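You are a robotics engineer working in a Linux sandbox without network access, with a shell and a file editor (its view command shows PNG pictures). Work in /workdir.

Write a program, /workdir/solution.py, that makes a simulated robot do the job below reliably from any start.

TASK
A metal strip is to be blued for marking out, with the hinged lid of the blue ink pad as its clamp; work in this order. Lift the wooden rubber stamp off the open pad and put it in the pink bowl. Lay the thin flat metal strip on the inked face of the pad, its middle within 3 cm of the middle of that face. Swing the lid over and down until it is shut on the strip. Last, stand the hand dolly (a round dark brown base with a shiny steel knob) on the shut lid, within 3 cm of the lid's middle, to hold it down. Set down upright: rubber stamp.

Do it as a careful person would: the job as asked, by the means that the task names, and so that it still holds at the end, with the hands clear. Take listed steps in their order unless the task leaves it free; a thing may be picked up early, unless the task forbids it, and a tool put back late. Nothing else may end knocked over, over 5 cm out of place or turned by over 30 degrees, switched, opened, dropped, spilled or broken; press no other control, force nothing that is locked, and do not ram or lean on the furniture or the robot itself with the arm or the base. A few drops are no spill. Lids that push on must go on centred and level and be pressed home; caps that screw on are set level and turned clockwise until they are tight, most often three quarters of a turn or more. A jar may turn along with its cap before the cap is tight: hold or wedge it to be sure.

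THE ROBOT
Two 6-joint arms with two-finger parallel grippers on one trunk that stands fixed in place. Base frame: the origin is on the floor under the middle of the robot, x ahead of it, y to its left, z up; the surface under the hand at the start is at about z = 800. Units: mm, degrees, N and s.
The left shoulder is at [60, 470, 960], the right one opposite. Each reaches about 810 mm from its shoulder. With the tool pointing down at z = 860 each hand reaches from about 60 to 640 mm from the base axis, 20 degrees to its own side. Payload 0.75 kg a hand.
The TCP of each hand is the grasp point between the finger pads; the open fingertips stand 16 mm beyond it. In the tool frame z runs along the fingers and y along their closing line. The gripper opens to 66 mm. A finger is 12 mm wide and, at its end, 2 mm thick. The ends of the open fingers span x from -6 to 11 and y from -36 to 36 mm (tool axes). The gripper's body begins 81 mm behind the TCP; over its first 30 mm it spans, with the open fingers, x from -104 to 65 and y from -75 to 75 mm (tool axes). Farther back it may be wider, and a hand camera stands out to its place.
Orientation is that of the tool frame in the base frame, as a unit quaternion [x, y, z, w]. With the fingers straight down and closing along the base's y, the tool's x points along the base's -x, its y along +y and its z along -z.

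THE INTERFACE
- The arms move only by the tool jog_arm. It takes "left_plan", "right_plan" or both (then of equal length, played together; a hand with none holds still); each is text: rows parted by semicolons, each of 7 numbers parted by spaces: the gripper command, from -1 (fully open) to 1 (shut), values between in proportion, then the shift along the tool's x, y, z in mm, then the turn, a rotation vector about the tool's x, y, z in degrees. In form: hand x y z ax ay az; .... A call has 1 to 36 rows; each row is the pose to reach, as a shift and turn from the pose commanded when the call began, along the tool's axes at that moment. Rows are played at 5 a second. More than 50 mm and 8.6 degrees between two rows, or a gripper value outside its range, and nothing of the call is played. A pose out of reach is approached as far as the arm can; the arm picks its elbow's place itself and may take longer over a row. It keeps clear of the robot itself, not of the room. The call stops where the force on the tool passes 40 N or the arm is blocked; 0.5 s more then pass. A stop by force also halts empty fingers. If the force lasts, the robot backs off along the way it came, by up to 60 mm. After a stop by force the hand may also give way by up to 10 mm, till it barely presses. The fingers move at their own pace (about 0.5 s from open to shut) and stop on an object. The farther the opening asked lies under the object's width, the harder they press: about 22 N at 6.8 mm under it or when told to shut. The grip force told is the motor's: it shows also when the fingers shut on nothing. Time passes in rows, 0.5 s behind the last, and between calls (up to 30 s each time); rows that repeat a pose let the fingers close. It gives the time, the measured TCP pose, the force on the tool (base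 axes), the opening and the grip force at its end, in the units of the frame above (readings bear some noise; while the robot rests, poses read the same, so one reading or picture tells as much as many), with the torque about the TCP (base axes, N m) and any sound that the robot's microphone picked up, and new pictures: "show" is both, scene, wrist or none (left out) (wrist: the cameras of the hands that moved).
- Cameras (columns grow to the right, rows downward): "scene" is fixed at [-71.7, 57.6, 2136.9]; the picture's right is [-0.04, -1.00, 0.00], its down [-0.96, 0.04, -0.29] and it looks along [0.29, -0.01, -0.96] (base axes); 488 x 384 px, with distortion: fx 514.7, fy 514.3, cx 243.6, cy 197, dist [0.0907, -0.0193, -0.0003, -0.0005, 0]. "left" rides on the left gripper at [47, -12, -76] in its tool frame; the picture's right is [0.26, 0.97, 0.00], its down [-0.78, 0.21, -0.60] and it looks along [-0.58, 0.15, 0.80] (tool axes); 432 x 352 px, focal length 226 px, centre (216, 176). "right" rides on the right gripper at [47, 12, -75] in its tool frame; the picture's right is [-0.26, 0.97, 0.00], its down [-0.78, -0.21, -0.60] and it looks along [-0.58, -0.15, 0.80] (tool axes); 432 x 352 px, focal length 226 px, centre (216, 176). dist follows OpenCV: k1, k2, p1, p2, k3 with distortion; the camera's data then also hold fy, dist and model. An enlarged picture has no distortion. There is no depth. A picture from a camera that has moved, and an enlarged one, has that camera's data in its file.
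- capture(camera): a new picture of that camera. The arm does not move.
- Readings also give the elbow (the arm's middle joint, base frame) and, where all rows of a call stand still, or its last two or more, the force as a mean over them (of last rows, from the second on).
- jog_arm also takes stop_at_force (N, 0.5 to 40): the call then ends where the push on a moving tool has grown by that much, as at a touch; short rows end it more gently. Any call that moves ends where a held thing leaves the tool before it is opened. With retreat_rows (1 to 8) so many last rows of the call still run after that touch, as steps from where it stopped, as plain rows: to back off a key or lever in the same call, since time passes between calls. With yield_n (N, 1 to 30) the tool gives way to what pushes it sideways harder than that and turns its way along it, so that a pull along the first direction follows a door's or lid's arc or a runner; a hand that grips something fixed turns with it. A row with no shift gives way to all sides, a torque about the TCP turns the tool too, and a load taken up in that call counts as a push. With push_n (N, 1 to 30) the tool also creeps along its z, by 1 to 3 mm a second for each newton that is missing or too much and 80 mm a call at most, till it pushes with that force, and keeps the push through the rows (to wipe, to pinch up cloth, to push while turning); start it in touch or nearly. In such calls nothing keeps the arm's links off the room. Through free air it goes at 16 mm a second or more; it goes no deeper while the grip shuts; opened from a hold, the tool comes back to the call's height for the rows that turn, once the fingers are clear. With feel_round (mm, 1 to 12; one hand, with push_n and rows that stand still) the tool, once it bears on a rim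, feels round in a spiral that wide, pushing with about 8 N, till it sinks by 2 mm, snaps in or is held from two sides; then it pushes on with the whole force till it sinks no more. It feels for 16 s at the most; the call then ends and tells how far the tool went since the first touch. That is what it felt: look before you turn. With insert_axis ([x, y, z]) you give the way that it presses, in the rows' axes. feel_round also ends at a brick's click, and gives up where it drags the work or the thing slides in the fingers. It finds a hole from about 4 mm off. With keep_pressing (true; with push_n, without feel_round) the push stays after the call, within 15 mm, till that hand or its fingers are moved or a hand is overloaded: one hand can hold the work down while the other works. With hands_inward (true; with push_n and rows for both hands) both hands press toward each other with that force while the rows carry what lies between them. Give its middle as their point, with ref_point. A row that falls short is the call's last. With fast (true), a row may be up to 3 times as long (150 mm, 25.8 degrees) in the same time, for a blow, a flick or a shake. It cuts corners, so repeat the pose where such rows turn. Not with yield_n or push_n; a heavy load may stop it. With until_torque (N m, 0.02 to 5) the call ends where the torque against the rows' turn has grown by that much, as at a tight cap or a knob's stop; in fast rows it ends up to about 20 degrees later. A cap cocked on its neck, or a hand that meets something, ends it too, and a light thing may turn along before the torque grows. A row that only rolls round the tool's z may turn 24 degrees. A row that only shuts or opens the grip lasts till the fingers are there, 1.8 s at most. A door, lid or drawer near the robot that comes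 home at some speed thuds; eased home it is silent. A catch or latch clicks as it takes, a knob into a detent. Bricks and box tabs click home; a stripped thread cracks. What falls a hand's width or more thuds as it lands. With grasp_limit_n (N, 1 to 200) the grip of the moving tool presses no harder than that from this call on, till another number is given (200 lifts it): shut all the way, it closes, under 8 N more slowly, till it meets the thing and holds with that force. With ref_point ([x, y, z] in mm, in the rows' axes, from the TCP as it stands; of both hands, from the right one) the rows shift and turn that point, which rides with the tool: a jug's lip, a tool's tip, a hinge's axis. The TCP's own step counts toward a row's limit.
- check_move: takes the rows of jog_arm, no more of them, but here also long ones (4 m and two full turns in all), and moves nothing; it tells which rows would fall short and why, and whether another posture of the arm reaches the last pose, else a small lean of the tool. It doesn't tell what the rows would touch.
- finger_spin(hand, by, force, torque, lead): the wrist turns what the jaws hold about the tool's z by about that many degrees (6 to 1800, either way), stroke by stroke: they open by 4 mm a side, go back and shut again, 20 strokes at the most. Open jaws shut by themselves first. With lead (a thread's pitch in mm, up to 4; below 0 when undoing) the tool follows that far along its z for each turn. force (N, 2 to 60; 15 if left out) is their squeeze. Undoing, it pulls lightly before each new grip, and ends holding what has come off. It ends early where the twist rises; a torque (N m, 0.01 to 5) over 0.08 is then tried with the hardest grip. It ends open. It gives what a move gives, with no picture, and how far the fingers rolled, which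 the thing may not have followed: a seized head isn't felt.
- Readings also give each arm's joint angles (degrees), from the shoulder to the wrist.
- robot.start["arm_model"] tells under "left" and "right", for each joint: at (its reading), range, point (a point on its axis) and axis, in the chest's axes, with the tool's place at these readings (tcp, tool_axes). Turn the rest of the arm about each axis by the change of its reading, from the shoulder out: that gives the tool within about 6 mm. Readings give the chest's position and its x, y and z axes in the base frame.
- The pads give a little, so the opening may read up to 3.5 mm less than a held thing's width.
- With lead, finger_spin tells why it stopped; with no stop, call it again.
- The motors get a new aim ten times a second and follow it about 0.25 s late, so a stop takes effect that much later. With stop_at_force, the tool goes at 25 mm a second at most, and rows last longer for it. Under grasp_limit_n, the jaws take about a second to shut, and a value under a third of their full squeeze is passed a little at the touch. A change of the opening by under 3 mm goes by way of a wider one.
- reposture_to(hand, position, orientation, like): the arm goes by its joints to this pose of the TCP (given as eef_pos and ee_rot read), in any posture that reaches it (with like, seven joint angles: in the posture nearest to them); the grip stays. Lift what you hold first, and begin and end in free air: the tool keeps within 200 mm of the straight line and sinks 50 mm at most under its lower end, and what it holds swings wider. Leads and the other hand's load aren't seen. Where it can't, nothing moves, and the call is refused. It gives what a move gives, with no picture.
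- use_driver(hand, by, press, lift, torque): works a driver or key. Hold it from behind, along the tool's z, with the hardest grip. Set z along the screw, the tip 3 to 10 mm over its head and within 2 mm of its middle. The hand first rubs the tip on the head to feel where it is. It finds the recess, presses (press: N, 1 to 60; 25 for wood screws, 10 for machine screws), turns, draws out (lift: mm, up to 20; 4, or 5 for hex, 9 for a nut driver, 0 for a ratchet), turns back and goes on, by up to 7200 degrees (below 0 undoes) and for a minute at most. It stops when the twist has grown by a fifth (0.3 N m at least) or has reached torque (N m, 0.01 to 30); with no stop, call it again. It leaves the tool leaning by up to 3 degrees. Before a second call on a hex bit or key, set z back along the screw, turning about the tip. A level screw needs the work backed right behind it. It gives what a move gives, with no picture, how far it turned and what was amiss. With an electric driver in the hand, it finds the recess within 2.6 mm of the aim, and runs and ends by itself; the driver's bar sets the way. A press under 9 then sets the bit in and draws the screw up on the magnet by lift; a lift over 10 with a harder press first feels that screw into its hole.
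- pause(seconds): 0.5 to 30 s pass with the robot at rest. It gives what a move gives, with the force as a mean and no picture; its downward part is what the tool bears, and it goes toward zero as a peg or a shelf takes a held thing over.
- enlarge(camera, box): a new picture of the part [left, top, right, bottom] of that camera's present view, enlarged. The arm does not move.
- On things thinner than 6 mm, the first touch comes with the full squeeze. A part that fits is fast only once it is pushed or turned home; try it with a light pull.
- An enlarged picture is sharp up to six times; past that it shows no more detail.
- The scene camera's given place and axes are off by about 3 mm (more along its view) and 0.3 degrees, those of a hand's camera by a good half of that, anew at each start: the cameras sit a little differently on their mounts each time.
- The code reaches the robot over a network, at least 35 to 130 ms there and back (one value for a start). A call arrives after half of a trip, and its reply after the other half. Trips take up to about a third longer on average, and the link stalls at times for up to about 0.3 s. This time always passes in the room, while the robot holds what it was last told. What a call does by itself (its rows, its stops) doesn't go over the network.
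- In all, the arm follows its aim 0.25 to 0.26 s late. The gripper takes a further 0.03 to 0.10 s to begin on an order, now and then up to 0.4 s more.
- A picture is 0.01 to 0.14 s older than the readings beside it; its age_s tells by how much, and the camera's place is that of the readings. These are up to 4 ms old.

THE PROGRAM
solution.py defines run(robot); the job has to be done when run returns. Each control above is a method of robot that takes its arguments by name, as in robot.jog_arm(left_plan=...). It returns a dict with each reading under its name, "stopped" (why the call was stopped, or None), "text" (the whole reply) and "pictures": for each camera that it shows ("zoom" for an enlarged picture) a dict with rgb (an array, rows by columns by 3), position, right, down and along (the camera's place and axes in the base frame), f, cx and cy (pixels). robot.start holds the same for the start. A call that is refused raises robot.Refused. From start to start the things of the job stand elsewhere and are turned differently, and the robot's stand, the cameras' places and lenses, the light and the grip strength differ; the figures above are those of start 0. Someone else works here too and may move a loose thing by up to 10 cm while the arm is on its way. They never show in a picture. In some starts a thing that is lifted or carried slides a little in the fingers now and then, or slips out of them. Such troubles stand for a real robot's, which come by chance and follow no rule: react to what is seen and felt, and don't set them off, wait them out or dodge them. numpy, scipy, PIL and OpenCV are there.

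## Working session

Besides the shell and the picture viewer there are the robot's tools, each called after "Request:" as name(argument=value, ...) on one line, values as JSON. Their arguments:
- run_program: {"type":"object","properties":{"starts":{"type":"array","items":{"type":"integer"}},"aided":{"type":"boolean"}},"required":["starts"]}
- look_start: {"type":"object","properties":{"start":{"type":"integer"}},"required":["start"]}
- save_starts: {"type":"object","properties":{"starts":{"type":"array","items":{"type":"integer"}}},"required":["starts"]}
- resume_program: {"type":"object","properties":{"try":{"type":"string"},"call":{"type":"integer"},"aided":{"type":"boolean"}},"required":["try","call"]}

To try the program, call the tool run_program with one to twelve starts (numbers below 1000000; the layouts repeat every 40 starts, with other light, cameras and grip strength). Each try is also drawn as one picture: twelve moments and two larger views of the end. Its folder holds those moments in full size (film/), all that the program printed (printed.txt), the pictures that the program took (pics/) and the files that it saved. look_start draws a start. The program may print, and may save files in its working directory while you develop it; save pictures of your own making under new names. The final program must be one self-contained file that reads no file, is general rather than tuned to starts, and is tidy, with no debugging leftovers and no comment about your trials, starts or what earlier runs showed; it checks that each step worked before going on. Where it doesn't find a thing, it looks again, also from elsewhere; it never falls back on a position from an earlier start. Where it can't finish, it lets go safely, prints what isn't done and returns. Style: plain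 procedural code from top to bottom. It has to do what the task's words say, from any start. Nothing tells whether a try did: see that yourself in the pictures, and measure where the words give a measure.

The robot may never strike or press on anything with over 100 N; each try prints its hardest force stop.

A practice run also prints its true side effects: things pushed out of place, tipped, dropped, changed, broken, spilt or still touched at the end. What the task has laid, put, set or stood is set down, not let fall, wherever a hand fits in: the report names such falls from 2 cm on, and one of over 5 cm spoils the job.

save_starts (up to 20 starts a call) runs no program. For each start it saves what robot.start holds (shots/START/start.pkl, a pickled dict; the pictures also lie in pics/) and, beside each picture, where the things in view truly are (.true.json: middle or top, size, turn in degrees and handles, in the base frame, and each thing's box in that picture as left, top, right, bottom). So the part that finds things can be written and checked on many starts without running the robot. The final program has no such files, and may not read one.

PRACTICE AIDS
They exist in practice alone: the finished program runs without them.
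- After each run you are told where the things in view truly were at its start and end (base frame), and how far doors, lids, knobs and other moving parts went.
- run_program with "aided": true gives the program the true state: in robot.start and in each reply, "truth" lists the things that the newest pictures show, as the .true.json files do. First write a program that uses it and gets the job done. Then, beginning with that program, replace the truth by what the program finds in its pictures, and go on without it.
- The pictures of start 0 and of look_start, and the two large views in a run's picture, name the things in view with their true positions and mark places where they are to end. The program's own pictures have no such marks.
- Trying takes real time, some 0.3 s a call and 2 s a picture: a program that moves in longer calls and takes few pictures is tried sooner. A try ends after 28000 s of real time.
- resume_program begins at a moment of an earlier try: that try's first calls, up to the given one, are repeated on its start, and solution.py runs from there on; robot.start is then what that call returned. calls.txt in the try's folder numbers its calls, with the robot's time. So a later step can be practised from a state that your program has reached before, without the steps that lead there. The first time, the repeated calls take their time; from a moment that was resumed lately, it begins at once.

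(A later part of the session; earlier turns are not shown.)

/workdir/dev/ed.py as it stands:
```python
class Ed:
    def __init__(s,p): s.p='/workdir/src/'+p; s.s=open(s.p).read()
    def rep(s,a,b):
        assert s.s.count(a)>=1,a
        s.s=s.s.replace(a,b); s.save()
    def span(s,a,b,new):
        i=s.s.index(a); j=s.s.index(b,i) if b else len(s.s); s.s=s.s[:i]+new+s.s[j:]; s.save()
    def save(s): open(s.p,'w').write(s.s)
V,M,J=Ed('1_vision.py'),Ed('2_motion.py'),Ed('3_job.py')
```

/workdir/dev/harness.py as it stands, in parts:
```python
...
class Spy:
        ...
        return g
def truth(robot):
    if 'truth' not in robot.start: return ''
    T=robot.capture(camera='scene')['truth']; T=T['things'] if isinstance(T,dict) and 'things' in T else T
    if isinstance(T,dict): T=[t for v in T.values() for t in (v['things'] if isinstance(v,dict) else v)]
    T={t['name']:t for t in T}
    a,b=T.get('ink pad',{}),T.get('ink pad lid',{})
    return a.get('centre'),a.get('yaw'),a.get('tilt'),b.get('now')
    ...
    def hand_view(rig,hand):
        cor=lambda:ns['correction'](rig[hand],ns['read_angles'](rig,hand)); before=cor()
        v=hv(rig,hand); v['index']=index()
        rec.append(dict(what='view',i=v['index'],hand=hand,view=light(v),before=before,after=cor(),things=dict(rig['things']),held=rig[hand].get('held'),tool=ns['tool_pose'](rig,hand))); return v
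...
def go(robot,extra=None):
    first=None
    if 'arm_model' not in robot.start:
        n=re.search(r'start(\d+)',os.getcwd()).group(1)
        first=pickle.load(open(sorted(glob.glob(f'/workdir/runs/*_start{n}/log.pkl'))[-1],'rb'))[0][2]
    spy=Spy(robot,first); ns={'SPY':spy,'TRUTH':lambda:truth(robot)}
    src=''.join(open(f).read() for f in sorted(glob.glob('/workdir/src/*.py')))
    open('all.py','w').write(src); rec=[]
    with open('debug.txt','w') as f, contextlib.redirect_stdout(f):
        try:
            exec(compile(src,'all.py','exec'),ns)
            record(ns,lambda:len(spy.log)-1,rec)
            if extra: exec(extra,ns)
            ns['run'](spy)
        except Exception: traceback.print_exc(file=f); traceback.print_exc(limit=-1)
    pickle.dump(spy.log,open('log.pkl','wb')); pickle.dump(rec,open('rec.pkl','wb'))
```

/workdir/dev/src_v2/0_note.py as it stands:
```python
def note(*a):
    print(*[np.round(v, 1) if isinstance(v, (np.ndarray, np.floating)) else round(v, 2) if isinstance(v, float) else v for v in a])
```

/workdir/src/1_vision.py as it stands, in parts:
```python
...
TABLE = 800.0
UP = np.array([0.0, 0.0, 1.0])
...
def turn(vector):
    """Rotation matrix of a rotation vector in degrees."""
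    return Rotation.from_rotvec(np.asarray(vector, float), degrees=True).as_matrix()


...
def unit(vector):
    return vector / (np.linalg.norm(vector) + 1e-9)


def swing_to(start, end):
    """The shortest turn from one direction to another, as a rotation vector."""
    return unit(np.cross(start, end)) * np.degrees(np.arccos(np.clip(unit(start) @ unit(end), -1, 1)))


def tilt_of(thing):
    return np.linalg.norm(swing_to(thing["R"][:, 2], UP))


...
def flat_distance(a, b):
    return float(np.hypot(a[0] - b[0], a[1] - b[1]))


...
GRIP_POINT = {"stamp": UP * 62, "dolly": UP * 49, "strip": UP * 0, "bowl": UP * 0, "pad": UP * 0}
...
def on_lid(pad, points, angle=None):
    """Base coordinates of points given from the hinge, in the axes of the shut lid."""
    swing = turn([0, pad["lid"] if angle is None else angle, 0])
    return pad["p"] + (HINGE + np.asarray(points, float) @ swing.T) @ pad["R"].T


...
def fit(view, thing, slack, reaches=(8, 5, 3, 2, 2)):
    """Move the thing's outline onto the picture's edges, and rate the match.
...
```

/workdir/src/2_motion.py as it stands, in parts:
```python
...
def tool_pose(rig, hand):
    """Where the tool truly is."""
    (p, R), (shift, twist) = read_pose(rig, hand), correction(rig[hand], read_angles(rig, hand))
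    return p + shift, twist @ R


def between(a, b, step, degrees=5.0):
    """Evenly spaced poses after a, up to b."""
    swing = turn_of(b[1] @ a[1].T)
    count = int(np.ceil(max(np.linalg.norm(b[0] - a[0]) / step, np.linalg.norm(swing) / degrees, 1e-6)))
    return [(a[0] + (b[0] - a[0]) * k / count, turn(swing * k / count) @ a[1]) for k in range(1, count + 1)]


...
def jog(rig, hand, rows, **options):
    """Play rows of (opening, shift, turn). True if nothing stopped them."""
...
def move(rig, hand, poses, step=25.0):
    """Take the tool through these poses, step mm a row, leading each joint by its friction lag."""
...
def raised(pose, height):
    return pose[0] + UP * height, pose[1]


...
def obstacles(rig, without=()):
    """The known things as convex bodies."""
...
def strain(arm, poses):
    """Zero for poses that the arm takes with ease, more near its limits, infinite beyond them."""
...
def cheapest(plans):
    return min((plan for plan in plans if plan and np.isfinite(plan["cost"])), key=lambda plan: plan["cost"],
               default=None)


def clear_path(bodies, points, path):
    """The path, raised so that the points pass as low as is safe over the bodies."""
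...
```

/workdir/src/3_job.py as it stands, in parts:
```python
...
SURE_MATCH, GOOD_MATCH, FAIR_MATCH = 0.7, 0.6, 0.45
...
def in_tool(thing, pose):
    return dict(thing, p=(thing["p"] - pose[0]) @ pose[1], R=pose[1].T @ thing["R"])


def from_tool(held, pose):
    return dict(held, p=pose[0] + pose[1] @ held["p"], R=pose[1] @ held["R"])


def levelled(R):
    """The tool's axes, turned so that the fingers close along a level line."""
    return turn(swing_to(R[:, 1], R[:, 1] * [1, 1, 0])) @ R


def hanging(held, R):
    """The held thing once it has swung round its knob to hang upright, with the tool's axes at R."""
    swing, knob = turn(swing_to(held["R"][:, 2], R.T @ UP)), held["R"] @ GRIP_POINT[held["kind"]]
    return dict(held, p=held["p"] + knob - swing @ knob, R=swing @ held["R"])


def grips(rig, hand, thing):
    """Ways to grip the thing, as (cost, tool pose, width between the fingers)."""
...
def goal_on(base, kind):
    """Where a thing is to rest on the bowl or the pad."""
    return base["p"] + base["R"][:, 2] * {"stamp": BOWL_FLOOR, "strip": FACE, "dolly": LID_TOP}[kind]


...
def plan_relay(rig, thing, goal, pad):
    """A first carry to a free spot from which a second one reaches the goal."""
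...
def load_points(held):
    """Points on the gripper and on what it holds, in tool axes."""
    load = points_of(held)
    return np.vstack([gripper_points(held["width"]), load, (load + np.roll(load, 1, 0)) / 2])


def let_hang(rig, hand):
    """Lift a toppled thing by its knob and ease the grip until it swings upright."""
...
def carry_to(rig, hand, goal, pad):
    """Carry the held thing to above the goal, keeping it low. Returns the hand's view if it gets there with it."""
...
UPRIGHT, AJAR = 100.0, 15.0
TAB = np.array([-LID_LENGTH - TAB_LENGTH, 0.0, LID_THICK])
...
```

```bash
cd /workdir; sed -n 1,330p src/3_job.py
```

```text
# ---------------------------------------------------------------- looking

KINDS = ("pad", "bowl", "stamp", "strip", "dolly")
FACE, LID_TOP, BOWL_FLOOR = 13.0, HINGE[2] + LID_THICK, 4.0
SURE_MATCH, GOOD_MATCH, FAIR_MATCH = 0.7, 0.6, 0.45


def take_view(rig, camera):
    view = make_view(rig["robot"].capture(camera=camera)["pictures"][camera], rig["tint"].get(camera))
    rig["tint"].setdefault(camera, view["tint"])
    return view


def close_view(rig, wide, place):
    """An enlarged scene picture of the table around a place; its grain goes into the map."""
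    height, width = wide["rgb"].shape[:2]
    half = min(190 * wide["f"][0] / np.linalg.norm(place - wide["p"]), height / 2) * np.array([width / height, 1])
    middle = np.clip(project(wide, place), half, [width, height] - half)
    reply = rig["robot"].enlarge(camera="scene", box=[int(value) for value in (*(middle - half), *(middle + half))])
    view = make_view(reply["pictures"]["zoom"], wide["tint"])
    grain, valid = grain_seen(view)
    rig["map"][valid] = grain[valid]
    return view


def foot_height(rig, thing):
    """The height of the surface on which the thing rests."""
    pad, bowl = rig["things"].get("pad"), rig["things"].get("bowl")
    if thing["kind"] in ("pad", "bowl"):
        return TABLE
    middle = thing["p"] + thing["R"] @ GRIP_POINT[thing["kind"]] / 3
    ahead, aside, _ = (middle - pad["p"]) @ pad["R"] if pad else (np.inf, np.inf, 0)
    if abs(aside) < 55 and -36 < ahead < (110 if pad["lid"] > 155 else 36):
        return TABLE + (FACE if pad["lid"] > 30 else LID_TOP)
    if bowl and flat_distance(middle, bowl["p"]) < 60:
        return TABLE + BOWL_FLOOR
    return TABLE


def refit(rig, view, thing):
    """Fit the thing anew, resting on whatever is under it."""
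    return fit(view, resting(thing, foot_height(rig, thing)), slack_of(thing, 10))


def survey(rig):
    """Park the hands and find the things with the scene camera."""
    for hand in HANDS:
        park(rig, hand)
    rig["wide"], closer = take_view(rig, "scene"), []
    held = [rig[hand]["held"]["kind"] for hand in HANDS if rig[hand]["held"]]
    for kind in KINDS:
        before = rig["things"].pop(kind, None)
        if kind in held or kind == "strip" and rig["things"].get("pad", {"lid": 180})["lid"] < 75:
            continue
        thing = search(rig["wide"], kind, before)
        if thing["match"]:
            thing = refit(rig, rig["wide"], thing)
            view = next((view for view in closer if in_picture(view, project(view, thing["p"]), 95)), None)
            if view is None:
                view = close_view(rig, rig["wide"], thing["p"])
                closer.append(view)
            thing = refit(rig, view, thing)
            note("  scene", kind, thing["p"], heading(thing["R"][:, 0]), thing["lid"], thing["match"], *([thing["R"][:, 2] * 100] if tilt_of(thing) > 5 else []))
            if thing["match"] > GOOD_MATCH:
                rig["things"][kind] = thing


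def hand_view(rig, hand):
    """A picture from the hand's camera. Where the grain tells its true place, the arm's errors are learnt from it."""
    arm, angles, view = rig[hand], read_angles(rig, hand), take_view(rig, hand)
    p, R = read_pose(rig, hand)
    lever, axes = view["p"] - p, view["R"]
    fingers = finger_points(rig["now"][hand + "_width"])
    view["fingers"] = [planes_of((fingers[fingers[:, 1] * side > 0] @ R.T - lever) @ axes) - [0, 0, 0, 1]
                       for side in (-1, 1)]
    shift, twist = correction(arm, angles)
    tilts = [(0, 0)] if arm["errors"].any() else [(0, 0), (4, 0), (-4, 0), (0, 4), (0, -4)]
    for tilt in tilts:
        guess = turn([*tilt, 0]) @ twist
        located = locate_camera(rig["map"], dict(view, p=p + shift + guess @ lever, R=guess @ axes))
        if located:
            twist = located["R"] @ axes.T
            learn_errors(arm, angles, located["p"] - twist @ lever - p, twist)
            break
    note("  locate", hand, located and located["support"], correction(arm, angles)[0] - shift, correction(arm, angles)[0], turn_of(correction(arm, angles)[1]))
    shift, twist = correction(arm, angles)
    return dict(located or dict(view, p=p + shift + twist @ lever, R=twist @ axes), located=bool(located))


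def other_views(rig):
    """Enlarged parts of the whole table, then views of it from each hand."""
    for x in (300, 600):
        for y in (0, 280, -280):
            yield close_view(rig, rig["wide"], np.array([x, y, TABLE]))
    for hand, side in zip(HANDS, (1, -1)):
        for x, y, azimuth in ((520, 300, -80), (230, 180, -15)):
            move(rig, hand, [(np.array([x, y * side, TABLE + 230]), tool_axes(azimuth * side, 0))], 35)
            yield hand_view(rig, hand)
        park(rig, hand)


def look_around(rig, kind):
    """Look again, and from elsewhere, for a thing of which the survey is not sure."""
    for view in other_views(rig):
        thing, known = search(view, kind, rig["things"].get(kind)), rig["things"].get(kind, {"match": GOOD_MATCH})
        thing = refit(rig, view, thing) if thing["match"] else thing
        note("  around", kind, thing.get("p"), thing["match"])
        if thing["match"] > known["match"]:
            rig["things"][kind] = thing
            if thing["match"] > SURE_MATCH:
                break
    for hand in HANDS:
        park(rig, hand)


def sight(view, thing):
    """The thing as the hand's camera sees it near its expected place, or None."""
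    yaw = 0 if thing["kind"] in ("bowl", "dolly") else 6
    slack = [8, 8, 1.5, 0, 0, yaw, 0] if view["located"] else [8, 8, 3, 0.5, 0.5, yaw, 0]
    slack = [8, 8, 8, 8, 8, 8, 0] if tilt_of(thing) > 10 else slack
    seen = max((fit(view, thing, slack, reaches) for reaches in ((8, 5, 3, 2, 2), (28, 16, 8, 5, 3, 2))),
               key=lambda thing: thing["match"])
    note("  sight", thing["kind"], seen["p"] - thing["p"], turn_of(seen["R"] @ thing["R"].T), seen["match"])
    moved = np.linalg.norm(seen["p"] - thing["p"])
    return seen if seen["match"] > (FAIR_MATCH if moved < 6 else GOOD_MATCH) and moved < 25 else None


def approach(rig, hand, pose):
    """Come to a pose from above, stopping on the way to locate the hand where its camera sees the table."""
    p, R = pose
    to_upright = swing_to(R[:, 2], -UP)
    above = raised((p, turn(unit(to_upright) * max(0.0, np.linalg.norm(to_upright) - 32)) @ R),
                   max(0.0, TABLE + 150 - p[2]))
    inward = unit((rig[hand]["shoulder"] - p) * [1, 1, 0])
    above = min(((above[0] + inward * back, above[1]) for back in range(0, 160, 10)),
                key=lambda pose: strain(rig[hand], [pose]))
    rig[hand]["opening"] = OPEN
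    if not move(rig, hand, [above], 30):
        return False
    hand_view(rig, hand)
    start = tool_pose(rig, hand)
    path = clear_path(obstacles(rig), gripper_points(OPEN), [start] + route(rig[hand], start, pose, 15))
    return settle(rig, hand, path[-1], 5, 20, path[1:-1])


# ---------------------------------------------------------------- planning grips

def shyness(rig, task, R):
    """A cost for tool axes like those with which the same task has failed."""
    return 20 * sum(task == other and np.linalg.norm(turn_of(R @ axes.T)) < 20 for other, axes in rig["failed"])


def holding_pose(thing, held):
    """The tool's pose in which the thing lies as held, that is, as given in tool axes."""
    R = thing["R"] @ held["R"].T
    return thing["p"] - R @ held["p"], R


def in_tool(thing, pose):
    return dict(thing, p=(thing["p"] - pose[0]) @ pose[1], R=pose[1].T @ thing["R"])


def from_tool(held, pose):
    return dict(held, p=pose[0] + pose[1] @ held["p"], R=pose[1] @ held["R"])


def levelled(R):
    """The tool's axes, turned so that the fingers close along a level line."""
    return turn(swing_to(R[:, 1], R[:, 1] * [1, 1, 0])) @ R


def hanging(held, R):
    """The held thing once it has swung round its knob to hang upright, with the tool's axes at R."""
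    swing, knob = turn(swing_to(held["R"][:, 2], R.T @ UP)), held["R"] @ GRIP_POINT[held["kind"]]
    return dict(held, p=held["p"] + knob - swing @ knob, R=swing @ held["R"])


def grips(rig, hand, thing):
    """Ways to grip the thing, as (cost, tool pose, width between the fingers)."""
    for lean in range(0, 58, 4):
        if thing["kind"] == "strip":
            for quarter, along in [(90, 0), (90, -10), (90, 10), (270, 0), (270, -10), (270, 10), (0, 0), (180, 0)]:
                R = tool_axes(heading(thing["R"][:, 0]) + quarter, lean)
                point = thing["p"] + thing["R"][:, 1] * along - R @ [2.5 + min(lean / 6, 3), 0, TIP]
                point[2] = thing["p"][2] - (R @ TIP_CORNER)[2]
                yield (lean + abs(along), (point, R), 16.0) if quarter % 180 else (lean + 25, (point, R), 50.0)
            continue
        knob, width = thing["p"] + thing["R"] @ GRIP_POINT[thing["kind"]], KNOB_WIDTH[thing["kind"]]
        for aside in (0, -20, 20, -45, 45):
            R = tool_axes(azimuth_to(rig, hand, knob) + aside, lean)
            if tilt_of(thing) < 10:
                yield lean + abs(aside) / 3, (knob - R @ [2.5, 0, 4], R), width
                continue
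            across = unit(np.cross(thing["R"][:, 2], R[:, 2]))
            for y in (across, -across) if abs(across[2]) < 0.35 else ():
                R = np.c_[np.cross(y, R[:, 2]), y, R[:, 2]]
                yield lean + 100 * abs(y[2]), (knob - R @ [2.5, 0, 6], R), width


def goal_on(base, kind):
    """Where a thing is to rest on the bowl or the pad."""
    return base["p"] + base["R"][:, 2] * {"stamp": BOWL_FLOOR, "strip": FACE, "dolly": LID_TOP}[kind]


def put_pose(held, R, goal, pad=None):
    """The tool's pose with axes R that rests the held thing on the goal; on a pad's face, away from its lid."""
    thing = from_tool(held, (np.zeros(3), R))
    points = points_of(thing)
    if pad and held["kind"] == "strip":
        room = 24 - np.abs((points - thing["p"]) @ pad["R"][:, 0]).max()
        goal = goal - pad["R"][:, 0] * np.clip(room, 0, 6)
    return goal - np.r_[thing["p"][:2], points[:, 2].min()], R


def plan_put(rig, hand, held, width, goal, pad=None):
    """The tool's axes that suit the arm best for setting the held thing down upright at the goal."""
    bodies = obstacles(rig, [held["kind"], pad and "pad"])
    level, points = held["R"].T, gripper_points(width + RELEASE[held["kind"]])
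    tips, price = ((0, 6, 12, 18, 24), 1.5) if held["kind"] == "strip" else ((0, -3, 3, -6, 6), 6)
    choices = sorted((abs(aside) / 5 + abs(tip) * price, aside, tip)
                     for aside in (0, -20, 20, -40, 40, -65, 65) for tip in tips)
    best = None
    for cost, aside, tip in choices:
        if best and best["cost"] <= cost:
            break
        R = turn(UP * (azimuth_to(rig, hand, goal) + aside - facing(level))) @ level @ turn([0, -tip, 0])
        pose = put_pose(held, R, goal, pad)
        cost += strain(rig[hand], [pose, raised(pose, HOVER[held["kind"]])])
        if np.isfinite(cost):
            best = cheapest([best, {"cost": cost + crowding(clearance(bodies, points, pose)), "R": R}])
    return best


def plan_carry(rig, thing, goal, pad=None):
    """The hand and the grip that carry the thing to the goal with the least trouble, or None."""
    kind = thing["kind"]
    bodies = obstacles(rig, [kind, foot_height(rig, thing) > TABLE + BOWL_FLOOR and "pad"])
    if tilt_of(thing) > 10:
        bodies.append(body_of(parts_of(thing)[0][1]))
    choices = [(cost + strain(rig[hand], [pose, backed(pose, 70), raised(pose, 40)]) + shyness(rig, kind, pose[1]),
                hand, pose, width) for hand in HANDS for cost, pose, width in grips(rig, hand, thing)]
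    best = None
    for cost, hand, pose, width in sorted(choices, key=lambda choice: choice[0]):
        if cost >= (best["cost"] if best else np.inf):
            break
        gaps = {opening: min(clearance(bodies, gripper_points(opening), backed(pose, back)) for back in (0, 20, 45))
                for opening in (min(OPEN, width + 26), width + 14)}
        opening = min(gaps, key=lambda opening: crowding(gaps[opening]) - opening)
        cost += crowding(gaps[opening]) + (12 if opening == width + 14 else 0)
        held = in_tool(thing, pose)
        carried = hanging(held, levelled(pose[1]))
        put = cost < (best["cost"] if best else np.inf) and plan_put(rig, hand, carried, width, goal, pad)
        if put:
            best = cheapest([best, {"cost": cost + put["cost"], "hand": hand, "held": held, "width": width,
                                    "opening": opening, "goal": goal,
                                    "left": from_tool(carried, put_pose(carried, put["R"], goal, pad))}])
    return best


def free_spots(rig, view, near):
    """Places with bare table all around them, the nearest first."""
    grid = level_grid(MAP_CORNER, MAP_SIZE, 5, TABLE)
    bare = sample(view["is"]["wood"] + view["is"]["orange"] * 0.5, project(view, grid)) > 0.3
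    room = 5 * cv2.distanceTransform(cv2.medianBlur(bare.astype(np.uint8), 3), cv2.DIST_L2, 3)
    spots = grid[::8, ::8][room[::8, ::8] > 60]
    return sorted((spot for spot in spots if all(flat_distance(spot, thing["p"]) > 75
                                                 for thing in rig["things"].values())),
                  key=lambda spot: flat_distance(spot, near))


def plan_relay(rig, thing, goal, pad):
    """A first carry to a free spot from which a second one reaches the goal."""
    plans = []
    for spot in free_spots(rig, rig["wide"], np.array([400.0, 0.0]))[:8]:
        first = plan_carry(rig, thing, spot)
        second = first and plan_carry(rig, first["left"], goal, pad)
        if second:
            plans.append(dict(first, cost=first["cost"] + second["cost"] / 2 + 30, relay=True))
    return cheapest(plans)


# ---------------------------------------------------------------- picking and placing

KNOB_WIDTH = {"stamp": 28.0, "dolly": 36.0}
RELEASE = {"stamp": 22.0, "strip": 7.0, "dolly": 22.0}
HOVER = {"stamp": 60.0, "strip": 35.0, "dolly": 30.0}
BASE = {"stamp": "bowl", "strip": "pad", "dolly": "pad"}


def pick(rig, thing, plan):
    """Grip a thing, correcting by the hand's camera on the way down. True if the fingers hold it."""
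    hand, hover = plan["hand"], 10 if thing["kind"] == "strip" else 0
    note("pick", thing["kind"], hand, plan["cost"], "z", holding_pose(thing, plan["held"])[1][:, 2] * 100, plan["width"], plan["opening"], plan["goal"])
    if not approach(rig, hand, backed(holding_pose(thing, plan["held"]), 70)):
        return False
    thing = sight(hand_view(rig, hand), thing)
    rig[hand]["opening"] = plan["opening"]
    for attempt in range(4):
        if not thing:
            return False
        pose = raised(holding_pose(thing, plan["held"]), hover)
        miss = pose[0] - tool_pose(rig, hand)[0]
        if np.hypot(*miss[:2]) < 2.5 and abs(miss[2]) < 4 or attempt == 3:
            break
        if not settle(rig, hand, pose, 2, 10):
            return False
        thing = sight(hand_view(rig, hand), thing)
    note("  miss", miss)
    if hover:
        touch_down(rig, hand, 20)
    width = set_fingers(rig, hand, 0.0, 4)
    note("  width", width, rig["now"][hand + "_gripper_force"])
    if not -6 < width - plan["width"] < 4:
        return False
    held = in_tool(thing, tool_pose(rig, hand))
    rig[hand]["held"] = dict(held, p=held["p"] * [1, 0, 1] + plan["held"]["p"] * [0, 1, 0], width=width)
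    return True


def check_hold(rig, hand, view):
    """Measure how the thing now sits in the fingers. True if it is still there."""
    arm, pose = rig[hand], tool_pose(rig, hand)
    seen = fit(view, from_tool(arm["held"], pose), [4, 4, 4, 6, 6, 6, 0], (12, 8, 5, 3, 2))
    note("  hold", in_tool(seen, pose)["p"] + in_tool(seen, pose)["R"] @ GRIP_POINT[seen["kind"]], turn_of(in_tool(seen, pose)["R"] @ arm["held"]["R"].T), seen["match"], rig["now"][hand + "_width"])
    if rig["now"][hand + "_width"] < arm["held"]["width"] / 4:
        rig["fell"].add(arm["held"]["kind"])
        arm["held"] = None
    elif seen["match"] > GOOD_MATCH:
```

```bash
cd /workdir; sed -n 330,580p src/3_job.py; cat dev/rp.py dev/dbg.sh dev/ts.py
```

```text
    elif seen["match"] > GOOD_MATCH:
        arm["held"] = in_tool(seen, pose)
    return arm["held"] is not None


def load_points(held):
    """Points on the gripper and on what it holds, in tool axes."""
    load = points_of(held)
    return np.vstack([gripper_points(held["width"]), load, (load + np.roll(load, 1, 0)) / 2])


def let_hang(rig, hand):
    """Lift a toppled thing by its knob and ease the grip until it swings upright."""
    arm, (p, R) = rig[hand], tool_pose(rig, hand)
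    upright = hanging(arm["held"], levelled(R))
    pose = (np.r_[p[:2], max(p[2], TABLE + 25 + GRIP_POINT[upright["kind"]][2])], levelled(R))
    points = np.vstack([load_points(arm["held"]), load_points(upright)])
    move(rig, hand, [raised((p, R), 25), *clear_path(obstacles(rig, [upright["kind"]]), points, [pose])], 8)
    for force in (14, 8, 3, 2):
        jog(rig, hand, [(0.0, np.zeros(3), np.zeros(3))] * 12, grasp_limit_n=force)
        view, pose = hand_view(rig, hand), tool_pose(rig, hand)
        seen = max((fit(view, from_tool(held, pose), [4, 4, 4, 12, 12, 6, 0], (20, 12, 8, 5, 3, 2))
                    for held in (arm["held"], upright)), key=lambda thing: thing["match"])
        note("  hang", force, tilt_of(seen), seen["match"], rig["now"][hand + "_width"])
        if seen["match"] > FAIR_MATCH and tilt_of(seen) < 12:
            break
    arm["held"] = in_tool(seen, pose) if seen["match"] > FAIR_MATCH else upright
    jog(rig, hand, [(0.0, np.zeros(3), np.zeros(3))] * 4, grasp_limit_n=200)


def carry_to(rig, hand, goal, pad):
    """Carry the held thing to above the goal, keeping it low. Returns the hand's view if it gets there with it."""
    held, start = rig[hand]["held"], tool_pose(rig, hand)
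    put, bodies = plan_put(rig, hand, held, held["width"], goal, pad), obstacles(rig, [held["kind"]])
    if not put:
        return None
    above = raised(put_pose(held, put["R"], goal, pad), HOVER[held["kind"]])
    path = detour(rig[hand], bodies, start, above, put_pose(held, put["R"], UP * (TABLE + 22))[0][2])
    arrived = move(rig, hand, clear_path(bodies, load_points(held), path), 20)
    view = hand_view(rig, hand)
    return view if check_hold(rig, hand, view) and arrived else None


def set_down(rig, hand, goal, pad):
    """Lower the held thing onto the goal. True if it comes to rest there."""
    held = rig[hand]["held"]
    put = plan_put(rig, hand, held, held["width"], goal, pad)
    pose = put_pose(held, put["R"] if put else tool_pose(rig, hand)[1], goal, pad)
    settle(rig, hand, raised(pose, 8), 3, 10, [(np.r_[pose[0][:2], tool_pose(rig, hand)[0][2]], pose[1])])
    touched = touch_down(rig, hand, tool_pose(rig, hand)[0][2] - pose[0][2] + 14)
    miss = tool_pose(rig, hand)[0] - pose[0]
    note("  touch", touched, miss, "tilt", tilt_of(from_tool(held, tool_pose(rig, hand))))
    return touched and np.hypot(*miss[:2]) < 12 and miss[2] < 12


def let_go(rig, hand, extra):
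    """Open the fingers a little and draw the hand back."""
    set_fingers(rig, hand, min(OPEN, rig["now"][hand + "_width"] + extra), 4)
    move(rig, hand, [stand_off(tool_pose(rig, hand), 60)], 12)
    rig[hand].update(opening=OPEN, held=None)


def deliver(rig, hand):
    """Set the held thing down on its base, looking for that anew if it has been moved. True if it rests there."""
    arm, kind = rig[hand], rig[hand]["held"]["kind"]
    for _ in range(3):
        base = rig["things"].get(BASE[kind])
        if not base or not plan_put(rig, hand, arm["held"], arm["held"]["width"], goal_on(base, kind), base):
            break
        view = carry_to(rig, hand, goal_on(base, kind), base)
        seen = view and sight(view, base)
        if seen and set_down(rig, hand, goal_on(seen, kind), seen):
            rig["fell"].discard(kind)
            return True
        if arm["held"]:
            survey(rig)
        if not arm["held"] or not check_hold(rig, hand, hand_view(rig, hand)):
            break
    return False


def put_aside(rig, hand, spots):
    """Set the held thing down on the first of these spots that the hand can reach."""
    for spot in spots:
        if not rig[hand]["held"] or carry_to(rig, hand, spot, None) and set_down(rig, hand, spot, None):
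            return


def bring(rig, kind):
    """One try at bringing a thing to its base, or to where the other hand can take it over."""
    thing, base = rig["things"][kind], rig["things"][BASE[kind]]
    plan = plan_carry(rig, thing, goal_on(base, kind), base)
    if not plan or plan["cost"] > 80:
        plan = cheapest([plan, plan_relay(rig, thing, goal_on(base, kind), base)])
    if not plan:
        return
    hand = plan["hand"]
    if pick(rig, thing, plan):
        if tilt_of(thing) > 10:
            let_hang(rig, hand)
        else:
            move(rig, hand, [raised(tool_pose(rig, hand), 20)], 8)
        if check_hold(rig, hand, hand_view(rig, hand)) and (plan.get("relay") or not deliver(rig, hand)):
            put_aside(rig, hand, [plan["goal"]] * plan.get("relay", 0) + free_spots(rig, rig["wide"], thing["p"]))
    else:
        rig["failed"].append((kind, holding_pose(thing, plan["held"])[1]))
    let_go(rig, hand, RELEASE[kind])


# ---------------------------------------------------------------- the lid

UPRIGHT, AJAR = 100.0, 15.0
TAB = np.array([-LID_LENGTH - TAB_LENGTH, 0.0, LID_THICK])


def slope_of(pad, direction):
    """The angle of the lid at which it is parallel to a direction that points down along it."""
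    local = direction @ pad["R"]
    return np.degrees(np.arctan2(-local[2], local[0]))


def hook_path(pad, R):
    """Poses in which the open fingers straddle the lid's tab, and the far one draws the lid upright.

    That finger rises along the tab as it goes; a level pull would drag the light pad over the table.
    """
    parallel = slope_of(pad, R[:, 2])
    along, outward = (pad["R"] @ turn([0, parallel, 0])).T[[0, 2]]
    tip = R @ [2.5, OPEN / 2 * np.sign(R[:, 1] @ outward), TIP]
    across = np.radians(np.clip(pad["lid"] - parallel, 10, 90))
    overlap = np.clip(((OPEN - 3) * np.cos(across) - LID_THICK - 3) / np.sin(across), 10, 26)
    stages = [(0, -20, 12), (0, 4, 10), (0, overlap, 3), (-17, (overlap + 9) / 2, 0), (-34, 9, 0)]
    return [(on_lid(pad, TAB, pad["lid"] + swing) + along * past + outward * gap - tip, R) for swing, past, gap in stages]


def push_pose(pad, R, angle, overlap, gap):
    """The pose in which the shut fingers reach overlap mm past the lid's tab, gap mm off it."""
    flank = R @ [-FLANK, 0, 1]
    parallel = slope_of(pad, flank)
    offset = turn([0, min(angle - parallel, 0), 0]) @ (flank @ pad["R"]) * overlap + turn([0, min(angle, parallel), 0]) @ UP * gap
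    return on_lid(pad, TAB, angle) + pad["R"] @ offset - R @ TIP_CORNER, R


def push_path(pad, R):
    """Poses in which the shut fingers get behind the lid's tab and follow it down to just above the pad."""
    behind = [push_pose(pad, R, pad["lid"], 18, gap) for gap in (16, 4)]
    return [stand_off(behind[0], 25), *behind] + [
        push_pose(pad, R, pad["lid"] * (1 - share) + min(5, pad["lid"]) * share, 16 + 10 * share, 0)
        for share in np.linspace(0.1, 1, 10)]


def plan_lid(rig):
    """The hand and the tool's axes for the next stroke, with the fingers as steep as the arm allows."""
    pad, bodies = rig["things"]["pad"], obstacles(rig, ["pad", "lid", "strip"])
    hooking = pad["lid"] > UPRIGHT
    choices = []
    for hand in HANDS:
        for lean in range(0, 64, 4):
            for aside in range(-96, 97, 12) if lean else [0]:
                z = tool_axes(azimuth_to(rig, hand, pad["p"]) + aside, lean)[:, 2]
                square = unit(np.cross(pad["R"][:, 1], z))
                if hooking:
                    cost = 2 * max(0.0, pad["lid"] - 40 - slope_of(pad, z)) + lean ** 2 / 70
                    choices += [(cost, hand, np.c_[np.cross(y, z), y, z]) for y in (square, -square)]
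                else:
                    cost = max(0.0, 90 - slope_of(pad, z)) / 2 + lean ** 2 / 70
                    choices.append((cost, hand, np.c_[square, np.cross(z, square), z]))
    best, stroke, points = None, hook_path if hooking else push_path, gripper_points(OPEN if hooking else 0)
    for cost, hand, R in sorted(choices, key=lambda choice: choice[0]):
        if best and best["cost"] <= cost:
            break
        path = stroke(pad, R)
        cost += strain(rig[hand], path[:3] + path[:2:-3]) + shyness(rig, "lid", R)
        if np.isfinite(cost):
            cost += crowding(min(clearance(bodies, points, pose) for pose in path[::2]))
            best = cheapest([best, {"cost": cost, "hand": hand, "R": R, "stroke": stroke}])
    return best


def swing_lid(rig):
    """One stroke toward shutting the lid: hook it upright, or push it down from there."""
    plan, pad = plan_lid(rig), rig["things"]["pad"]
    if not plan:
        return
    hand, R, stroke = plan["hand"], plan["R"], plan["stroke"]
    note("lid", stroke.__name__, hand, plan["cost"], "z", R[:, 2] * 100, "x", R[:, 0] * 100, slope_of(pad, R[:, 2]), TRUTH())
    seen = approach(rig, hand, backed(stroke(pad, R)[0], 40)) and sight(hand_view(rig, hand), pad)
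    if not seen:
        rig["failed"].append(("lid", R))
        return
    if stroke is push_path:
        set_fingers(rig, hand, 0.0)
    path = stroke(seen, R)
    if settle(rig, hand, path[1], 2.5, 10, path[:1]):
        path = stroke(sight(hand_view(rig, hand), seen) or seen, R)
        settle(rig, hand, path[2], 1.5, 4)
        note("  start", tool_pose(rig, hand)[0] - path[2][0], TRUTH())
        if move(rig, hand, path[3:], 4 if stroke is push_path else 2.5) and stroke is push_path:
            rig["done"]["lid"] = touch_down(rig, hand, 18)
        note("  end", tool_pose(rig, hand)[0] - path[-1][0], TRUTH())
    move(rig, hand, [(stand_off if stroke is push_path else backed)(tool_pose(rig, hand), 50)], 12)
    rig[hand]["opening"] = OPEN


# ---------------------------------------------------------------- the job

STEPS = {"stamp": "the stamp does not stand in the bowl", "strip": "the strip does not lie on the pad",
         "lid": "the lid is not shut", "dolly": "the dolly does not stand on the lid"}


def steps_left(rig):
    """The steps that are not done, in their order. Where a thing is out of sight, its last verdict stands."""
    pad, bowl, stamp, strip, dolly = (rig["things"].get(kind) for kind in KINDS)
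    done = rig["done"]
    if stamp and bowl:
        done["stamp"] = flat_distance(stamp["p"], bowl["p"]) < 30 and tilt_of(stamp) < 10
    if strip and pad:
        margin = 4 if done.get("strip") else 0
        corners = np.abs((points_of(strip) - pad["p"]) @ pad["R"])[:, :2]
        done["strip"] = flat_distance(strip["p"], pad["p"]) < 22 + margin and (corners - margin < (35, 54)).all()
    if pad:
        done["lid"] = done.get("lid") and pad["lid"] < AJAR
    if dolly and pad:
        done["dolly"] = flat_distance(dolly["p"], pad["p"]) < 20 and tilt_of(dolly) < 10
    return [step for step in STEPS if not done.get(step) or step in rig["fell"]]


def run(robot):
    rig = make_rig(robot)
    tries = dict.fromkeys(STEPS, 0)
    survey(rig)
    while (left := steps_left(rig)) and tries[left[0]] < 7:
        step = left[0]
        tries[step] += 1
        note("STEP", step, tries[step], "clock", rig["now"]["clock"])
        needed = ["pad"] if step == "lid" else [BASE[step], step]
        for kind in needed:
            if rig["things"].get(kind, {"match": 0})["match"] < SURE_MATCH:
                look_around(rig, kind)
        if tries[step] > 4:
            rig["fell"].discard(step)
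        if step in steps_left(rig):
            if all(kind in rig["things"] for kind in needed):
                swing_lid(rig) if step == "lid" else bring(rig, step)
            survey(rig)
    for step in left:
        print("Not done:", STEPS[step])
"""offline helpers: load a run, rebuild views"""
import pickle,glob,sys,types,json
for f in sorted(glob.glob('/workdir/src/*.py')): exec(open(f).read())
np.set_printoptions(suppress=True,linewidth=200,precision=1)
def load(run):
    return pickle.load(open(f'/workdir/runs/{run}/log.pkl','rb'))
def pics(log):
    return [(i,c,o['pictures'][c]) for i,(n,k,o) in enumerate(log) if n in('capture','enlarge') for c in o['pictures']]
def build_map(log,upto=10**9):
    m=np.zeros(MAP_GRID.shape[:2],np.float32); tint=None
    for i,c,p in pics(log):
        if i>upto: break
        if c=='scene' and tint is None: tint=make_view(p)['tint']
        if c=='zoom':
            g,v=grain_seen(make_view(p,tint)); m[v]=g[v]
    return m
def draw(view,things=(),lines=(),scale=2,crop=None,gamma=0.7):
    im=cv2.resize((255*(view['rgb'][:,:,::-1]/255.)**gamma).astype(np.uint8),None,fx=scale,fy=scale,interpolation=cv2.INTER_CUBIC)
    P=lambda pts:((project(view,np.array(pts,float))+0.5)*scale-0.5).round().astype(np.int32)
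    for t in things:
        for _,pts in parts_of(t): cv2.polylines(im,[cv2.convexHull(P(pts))],True,(0,255,0),1)
    for pts,col in lines:
        q=P(pts)
        if len(q)==8:
            for a in range(8):
                for b in (1,2,4):
                    if not a&b: cv2.line(im,tuple(map(int,q[a])),tuple(map(int,q[a|b])),col,1)
        else:
            for a in q: cv2.circle(im,tuple(map(int,a)),2,col,-1)
    if crop is not None:
        c=P([crop[0]])[0]; w,h=crop[1:]; im=cv2.getRectSubPix(im,(w,h),(float(c[0]),float(c[1])))
    return im
def recs(run,what):
    """recorded views or sightings with their views rebuilt by the present code"""
    log=load(run); out=[]
    for r in pickle.load(open(f'/workdir/runs/{run}/rec.pkl','rb')):
        if r['what']==what:
            r['pic']=list(log[r['i']][2]['pictures'].items())[0]; r['run']=run
            r['first']=[q for q in pics(log) if q[1]==r['pic'][0]][0][2]; out.append(r)
    return out
def rebuild(r):
    v=make_view(r['pic'][1],make_view(r['first'])['tint']); v.update({k:r['view'][k] for k in ('p','R','fingers','located')}); return v
COL={'wood':(120,170,210),'blue':(255,60,0),'brown':(20,40,140),'orange':(0,140,255),'pink':(220,150,255),'steel':(255,255,255),'black':(0,0,0)}
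def classes(v): return sum(v['is'][k][...,None]*np.array(c,float) for k,c in COL.items()).astype(np.uint8)
def montage(ims,cols,size=None):
    ims=[cv2.resize(i,size,interpolation=cv2.INTER_AREA) if size else i for i in ims]
    while len(ims)%cols: ims.append(ims[0]*0)
    cv2.imwrite('/workdir/dev/a.png',np.vstack([np.hstack(ims[i:i+cols]) for i in range(0,len(ims),cols)]))
#!/bin/bash
# condensed debug: dbg.sh run [from-pattern]
f=runs/$1/debug.txt
if [ -n "$2" ]; then sed -n "/$2/,\$p" $f; else cat $f; fi | grep -v "^  locate [a-z]* [0-9]" | awk '/^  scene/{ if (seen[$2 $3 $4]++==0 ) print; next} {print}' | cut -c1-170
"""replay the surveys of runs with the present vision code: python3 dev/ts.py run[:from] ..."""
exec(open('dev/rp.py').read())
import time
for a in sys.argv[1:]:
    run,_,fr=a.partition(':'); log=load(run); P=pics(log); things={}; tint=None; last=None
    for n,(i,c,p) in enumerate(P):
        if c!='scene': continue
        zs=[]
        for q in P[n+1:]:
            if q[1]!='zoom': break
            zs.append(q[2])
        if not zs: continue
        t0=time.time(); wide=make_view(p,tint); tint=wide['tint'] if tint is None else tint; zs=[make_view(z,tint) for z in zs]
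        if i<int(fr or 0) and things: continue
        def cv(rig,wide,place): return min(zs,key=lambda v:np.linalg.norm(project(v,place)-[244,192]))
        close_view=cv; park=lambda *a:0; take_view=lambda *a:wide; note=lambda *a:0
        rig={'things':things,'left':{'held':None},'right':{'held':None},'done':{}}; survey(rig)
        o=' '.join(f"{k[:3]}({t['p'][0]:.0f},{t['p'][1]:.0f},{t['p'][2]-800:.0f}"+(f" y{heading(t['R'][:,0]):.0f} l{t['lid']:.0f}" if k=='pad' else '')+(f" T{tilt_of(t):.0f}" if tilt_of(t)>5 else '')+f"){t['match']:.2f}" for k,t in things.items())
        key=[np.round(t['p']/5) .tolist()+[round(t['lid']/5)] for t in things.values()]
        if key!=last: print(run[4:],i,o,f'{time.time()-t0:.1f}s')
        last=key
```

```bash
cd /workdir; cp -r src dev/src_v3; cat > /tmp/e1.py <<'EOF'
exec(open('/workdir/dev/ed.py').read())
J.span('def hanging(held, R):','def grips(','''def swung(held, share=1.0):
    """The held thing once it has swung this share of the way round its knob into line with the fingers."""
    swing, knob = turn(swing_to(held["R"][:, 2], -UP) * share), held["R"] @ GRIP_POINT[held["kind"]]
    return dict(held, p=held["p"] + knob - swing @ knob, R=swing @ held["R"])


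''')
J.span('def levelled(R):','def swung(','')
J.rep('carried = hanging(held, levelled(pose[1]))','carried = swung(held) if tilt_of(thing) > 10 else held')
J.span('def let_hang(rig, hand):','def carry_to(','''def let_hang(rig, hand):
    """Lift a toppled thing by its knob, point the fingers down and ease the grip until it swings upright."""
    arm, (p, R) = rig[hand], tool_pose(rig, hand)
    stages = [swung(arm["held"], share) for share in np.linspace(0, 1, 9)]
    inward = unit((arm["shoulder"] - p) * [1, 1, 0])
    p = np.r_[p[:2], max(p[2] + 25, TABLE + 25 + GRIP_POINT[arm["held"]["kind"]][2])]
    pose = min(((p + inward * back, turn(swing_to(R[:, 2], -UP)) @ R) for back in range(0, 200, 20)),
               key=lambda pose: strain(arm, [pose, raised(pose, 50)]))
    points = np.vstack([load_points(held) for held in stages[::4]])
    path = clear_path(obstacles(rig, [arm["held"]["kind"]]), points, [(p, R)] + between((p, R), pose, 15))
    move(rig, hand, path, 8)
    for force in (14, 8, 3, 2, 1, 1):
        jog(rig, hand, [(0.0, np.zeros(3), np.zeros(3))] * 15, grasp_limit_n=force)
        view, pose = hand_view(rig, hand), tool_pose(rig, hand)
        seen = max((fit(view, from_tool(held, pose), [3, 3, 3, 6, 6, 6, 0], (12, 8, 5, 3, 2)) for held in stages),
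                   key=lambda thing: thing["match"])
        note("  hang", force, tilt_of(seen), seen["match"], rig["now"][hand + "_width"], TRUTH(seen["kind"]))
        if seen["match"] > FAIR_MATCH and tilt_of(seen) < 12:
            break
    arm["held"] = in_tool(seen, pose)
    jog(rig, hand, [(0.0, np.zeros(3), np.zeros(3))] * 4, grasp_limit_n=200)


''')
J.rep('for aside in (0, -20, 20, -40, 40, -65, 65) for tip in tips)','for aside in (0, -20, 20, -40, 40, -65, 65, -100, 100, -140, 140) for tip in tips)')
J.rep('''    if not plan or plan["cost"] > 80:
        plan = cheapest([plan, plan_relay(rig, thing, goal_on(base, kind), base)])
''','''    if not plan or plan["cost"] > 80 or tilt_of(thing) > 10:
        relay = plan_relay(rig, thing, goal_on(base, kind), base)
        plan = relay if relay and tilt_of(thing) > 10 else cheapest([plan, relay])
''')
J.rep('''    stages = [(0, -20, 12)''','''    overlap = min(overlap, (on_lid(pad, TAB)[2] - TABLE - 6) / -along[2])
    stages = [(0, -20, 12)''')
J.rep('''        done["lid"] = done.get("lid") and pad["lid"] < AJAR
''','''        weighted = dolly and flat_distance(dolly["p"], pad["p"]) < 45
        done["lid"] = done.get("lid") and (pad["lid"] < AJAR or weighted)
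''')
EOF
python3 /tmp/e1.py
python3 - <<'EOF'
s=open('/workdir/dev/harness.py').read()
s=s.replace("def truth(robot):","def truth(robot,kind=None):").replace("""    a,b=T.get('ink pad',{})""","""    if kind:
        n=[k for k in T if {'stamp':'stamp','dolly':'dolly','strip':'offcut'}[kind] in k]
        return [(T[k].get('centre'),T[k].get('yaw'),T[k].get('tilt')) for k in n]
    a,b=T.get('ink pad',{})""").replace("'TRUTH':lambda:truth(robot)","'TRUTH':lambda k=None:truth(robot,k)")
open('/workdir/dev/harness.py','w').write(s)
EOF
cat solution.py; ls runs; dev/dbg.sh 022_start65 | head -50
```

```text
import sys
sys.path.insert(0,'/workdir/dev')
import harness
def run(robot):
    harness.go(robot)
003_start3
004_start3
005_start3
005_start32
005_start9
006_start0
006_start3
007_start0
008_start0
009_start0
010_start0
011_start0
012_start18
012_start2
012_start5
012_start6
013_start3
014_start3
015_start18
016_start2
017_start0
017_start6
018_start42
018_start45
018_start48
018_start58
018_start65
018_start66
018_start74
018_start75
019_start42
020_start6
021_start65
022_start65
  scene pad [348.4  96.7 800. ] 0.5 170.0 0.92
  scene bowl [516.3 -61.4 800. ] 0.0 0.0 0.77
  scene stamp [385.5  66.8 820.5] -13.4 0.0 0.94 [ 92.4 -18.8  33.4]
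  scene strip [312.2 299.5 800. ] -0.1 0.0 0.99
  scene dolly [314.3 -80.5 800. ] -0.0 0.0 0.84
STEP stamp 1 clock 35.1
pick stamp right 68.1 z [ 58.1   9.1 -80.9] 28.0 54.0 [516.3 -61.4 804. ]
  sight stamp [-7.4  2.   8.3] [ 1.1 13.7 -1.5] 0.85
  sight stamp [ 2.3 -1.7 -3.6] [ 0.8 -1.4  1. ] 0.8
  miss [ 2.3 -0.5 -1.8]
  width 28.1 22.9
  hang 14 82.5 0.73 28.3
  hang 8 82.5 0.74 28.6
  hang 3 12.8 0.53 29.1
  hang 2 13.3 0.53 29.1
  hold [4.7 2.  6.7] [ 0.  -1.1 -0.2] 0.52 28.1
  hold [4.3 0.7 7.4] [0.3 0.1 0.1] 0.68 28.1
  sight bowl [ 2.3 -2.2  0.9] [ 0.  0. -0.] 0.81
  touch True [-0.3  1.1 -1.8] tilt 0.7
  scene pad [348.5  96.8 800. ] 0.8 170.0 1.0
  scene bowl [519.9 -58.7 800. ] -0.0 0.0 0.76
  scene stamp [526.8 -33.9 804. ] 145.9 0.0 0.68
STEP strip 1 clock 86.8
pick strip left 0.0 z [  -0.   -0. -100.] 16.0 42.0 [348.5  96.8 813. ]
  sight strip [-0.4 -0.3  0.1] [0.  0.  0.1] 1.0
  sight strip [ 0.   0.3 -0.3] [0.  0.  0.2] 1.0
  miss [-0.5  1.3 -0.4]
  width 15.1 22.8
  hold [ 4.   0.6 19. ] [0.4 2.4 0.2] 0.91 15.1
  hold [ 4.5  0.2 19.3] [ 0.2 -2.   0.2] 0.9 15.1
  sight pad [ 0.7  0.3 -2. ] [-0.   0.  -0.5] 0.92
  touch True [-1.6 -1.8  2.5] tilt 0.4
  scene pad [346.7  94.8 800. ] 1.1 170.0 0.96
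  scene bowl [519.9 -58.8 800. ] -0.0 0.0 0.76
  scene stamp [526.7 -33.8 804. ] 146.1 0.0 0.68
  scene strip [345.   95.2 813. ] 37.6 0.0 1.0
STEP lid 1 clock 123.3
lid hook_path left 37.5 z [-50.5 -47.7 -71.9] x [-28.8  87.9 -38. ] 125.5 ([344.0, 98.0, 806.0], -89.0, 0, 170.0)
  sight pad [-0.7  1.  -0.5] [-0.   0.   1.1] 0.83
  locate left None [0. 0. 0.] [4.3 1.9 4.9] [-0.4  0.1 -0. ]
  sight pad [-0.5 -0.6  0.2] [-0.1  0.   0.2] 0.84
!! stopped 80 stopped in row 5 (left hand): the force on the tool passed its limit at 40 N (the readings are from after the stop); the commanded pose is now the measured 
  start [11.7  2.1 13.2] ([344.0, 98.0, 806.0], -89.0, 0, 170.0)
  end [ 4.4 -0.1  9.9] ([338.0, 98.0, 806.0], -89.0, 0, 139.1)
  scene pad [340.6  94.6 800. ] 1.0 136.74 0.85
  scene strip [339.  95. 813.] 37.3 0.0 1.0
STEP lid 2 clock 151.6
lid hook_path left 0.91 z [-12.   -7.1 -99. ] x [-2.6 99.7 -6.9] 97.0 ([338.0, 98.0, 806.0], -89.0, 0, 137.6)
  sight pad [ 0.5  1.1 -0. ] [0.  0.  0.2] 0.89
  sight pad [-0.2  1.6 -0.4] [ 0.   0.  -0.3] 0.89
```

Request:
resume_program(try="018_start65", call=25, aided=true)

```text
start 65: the program ran to its end; ended at 477 s after 325 calls; force stops 1, the hardest at 40 N; side effects: none; picture: runs/023_start65/film.png
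truly, at the start (base frame, mm): rubber stamp middle [337.0, 100.0, 851.0], turned -90.0 degrees; pink bowl top [516.0, -59.0, 804.0], turned 17.0 degrees; aluminium offcut middle [309.0, 302.0, 801.0], turned -90.0 degrees; ink pad middle [347.0, 100.0, 806.0], turned -90.0 degrees; ink pad lid middle [408.0, 100.0, 841.0], turned to 120.6 degrees (shut 0.0, open 170.0); hand dolly middle [312.0, -77.0, 831.0], turned -52.0 degrees; pink bowl middle [516.0, -59.0, 828.0], turned 17.0 degrees; wood chip middle [497.0, 270.0, 802.0], turned -90.0 degrees
truly, at the end (base frame, mm): rubber stamp middle [511.0, -59.0, 842.0], turned -45.0 degrees; pink bowl top [516.0, -59.0, 804.0], turned 17.0 degrees; ink pad middle [390.0, 98.0, 806.0], turned -88.0 degrees; ink pad lid middle [389.0, 98.0, 817.0], turned to 0.6 degrees (shut 0.0, open 170.0); hand dolly middle [391.0, 101.0, 850.0], turned -35.0 degrees; wood chip middle [497.0, 270.0, 802.0], turned -90.0 degrees
truly, parts that move: ink pad lid turns from 0 (shut) to 170 (open) degrees: 120.6 at the start, 0.3 to 170 on the way, 0.6 at the end
```

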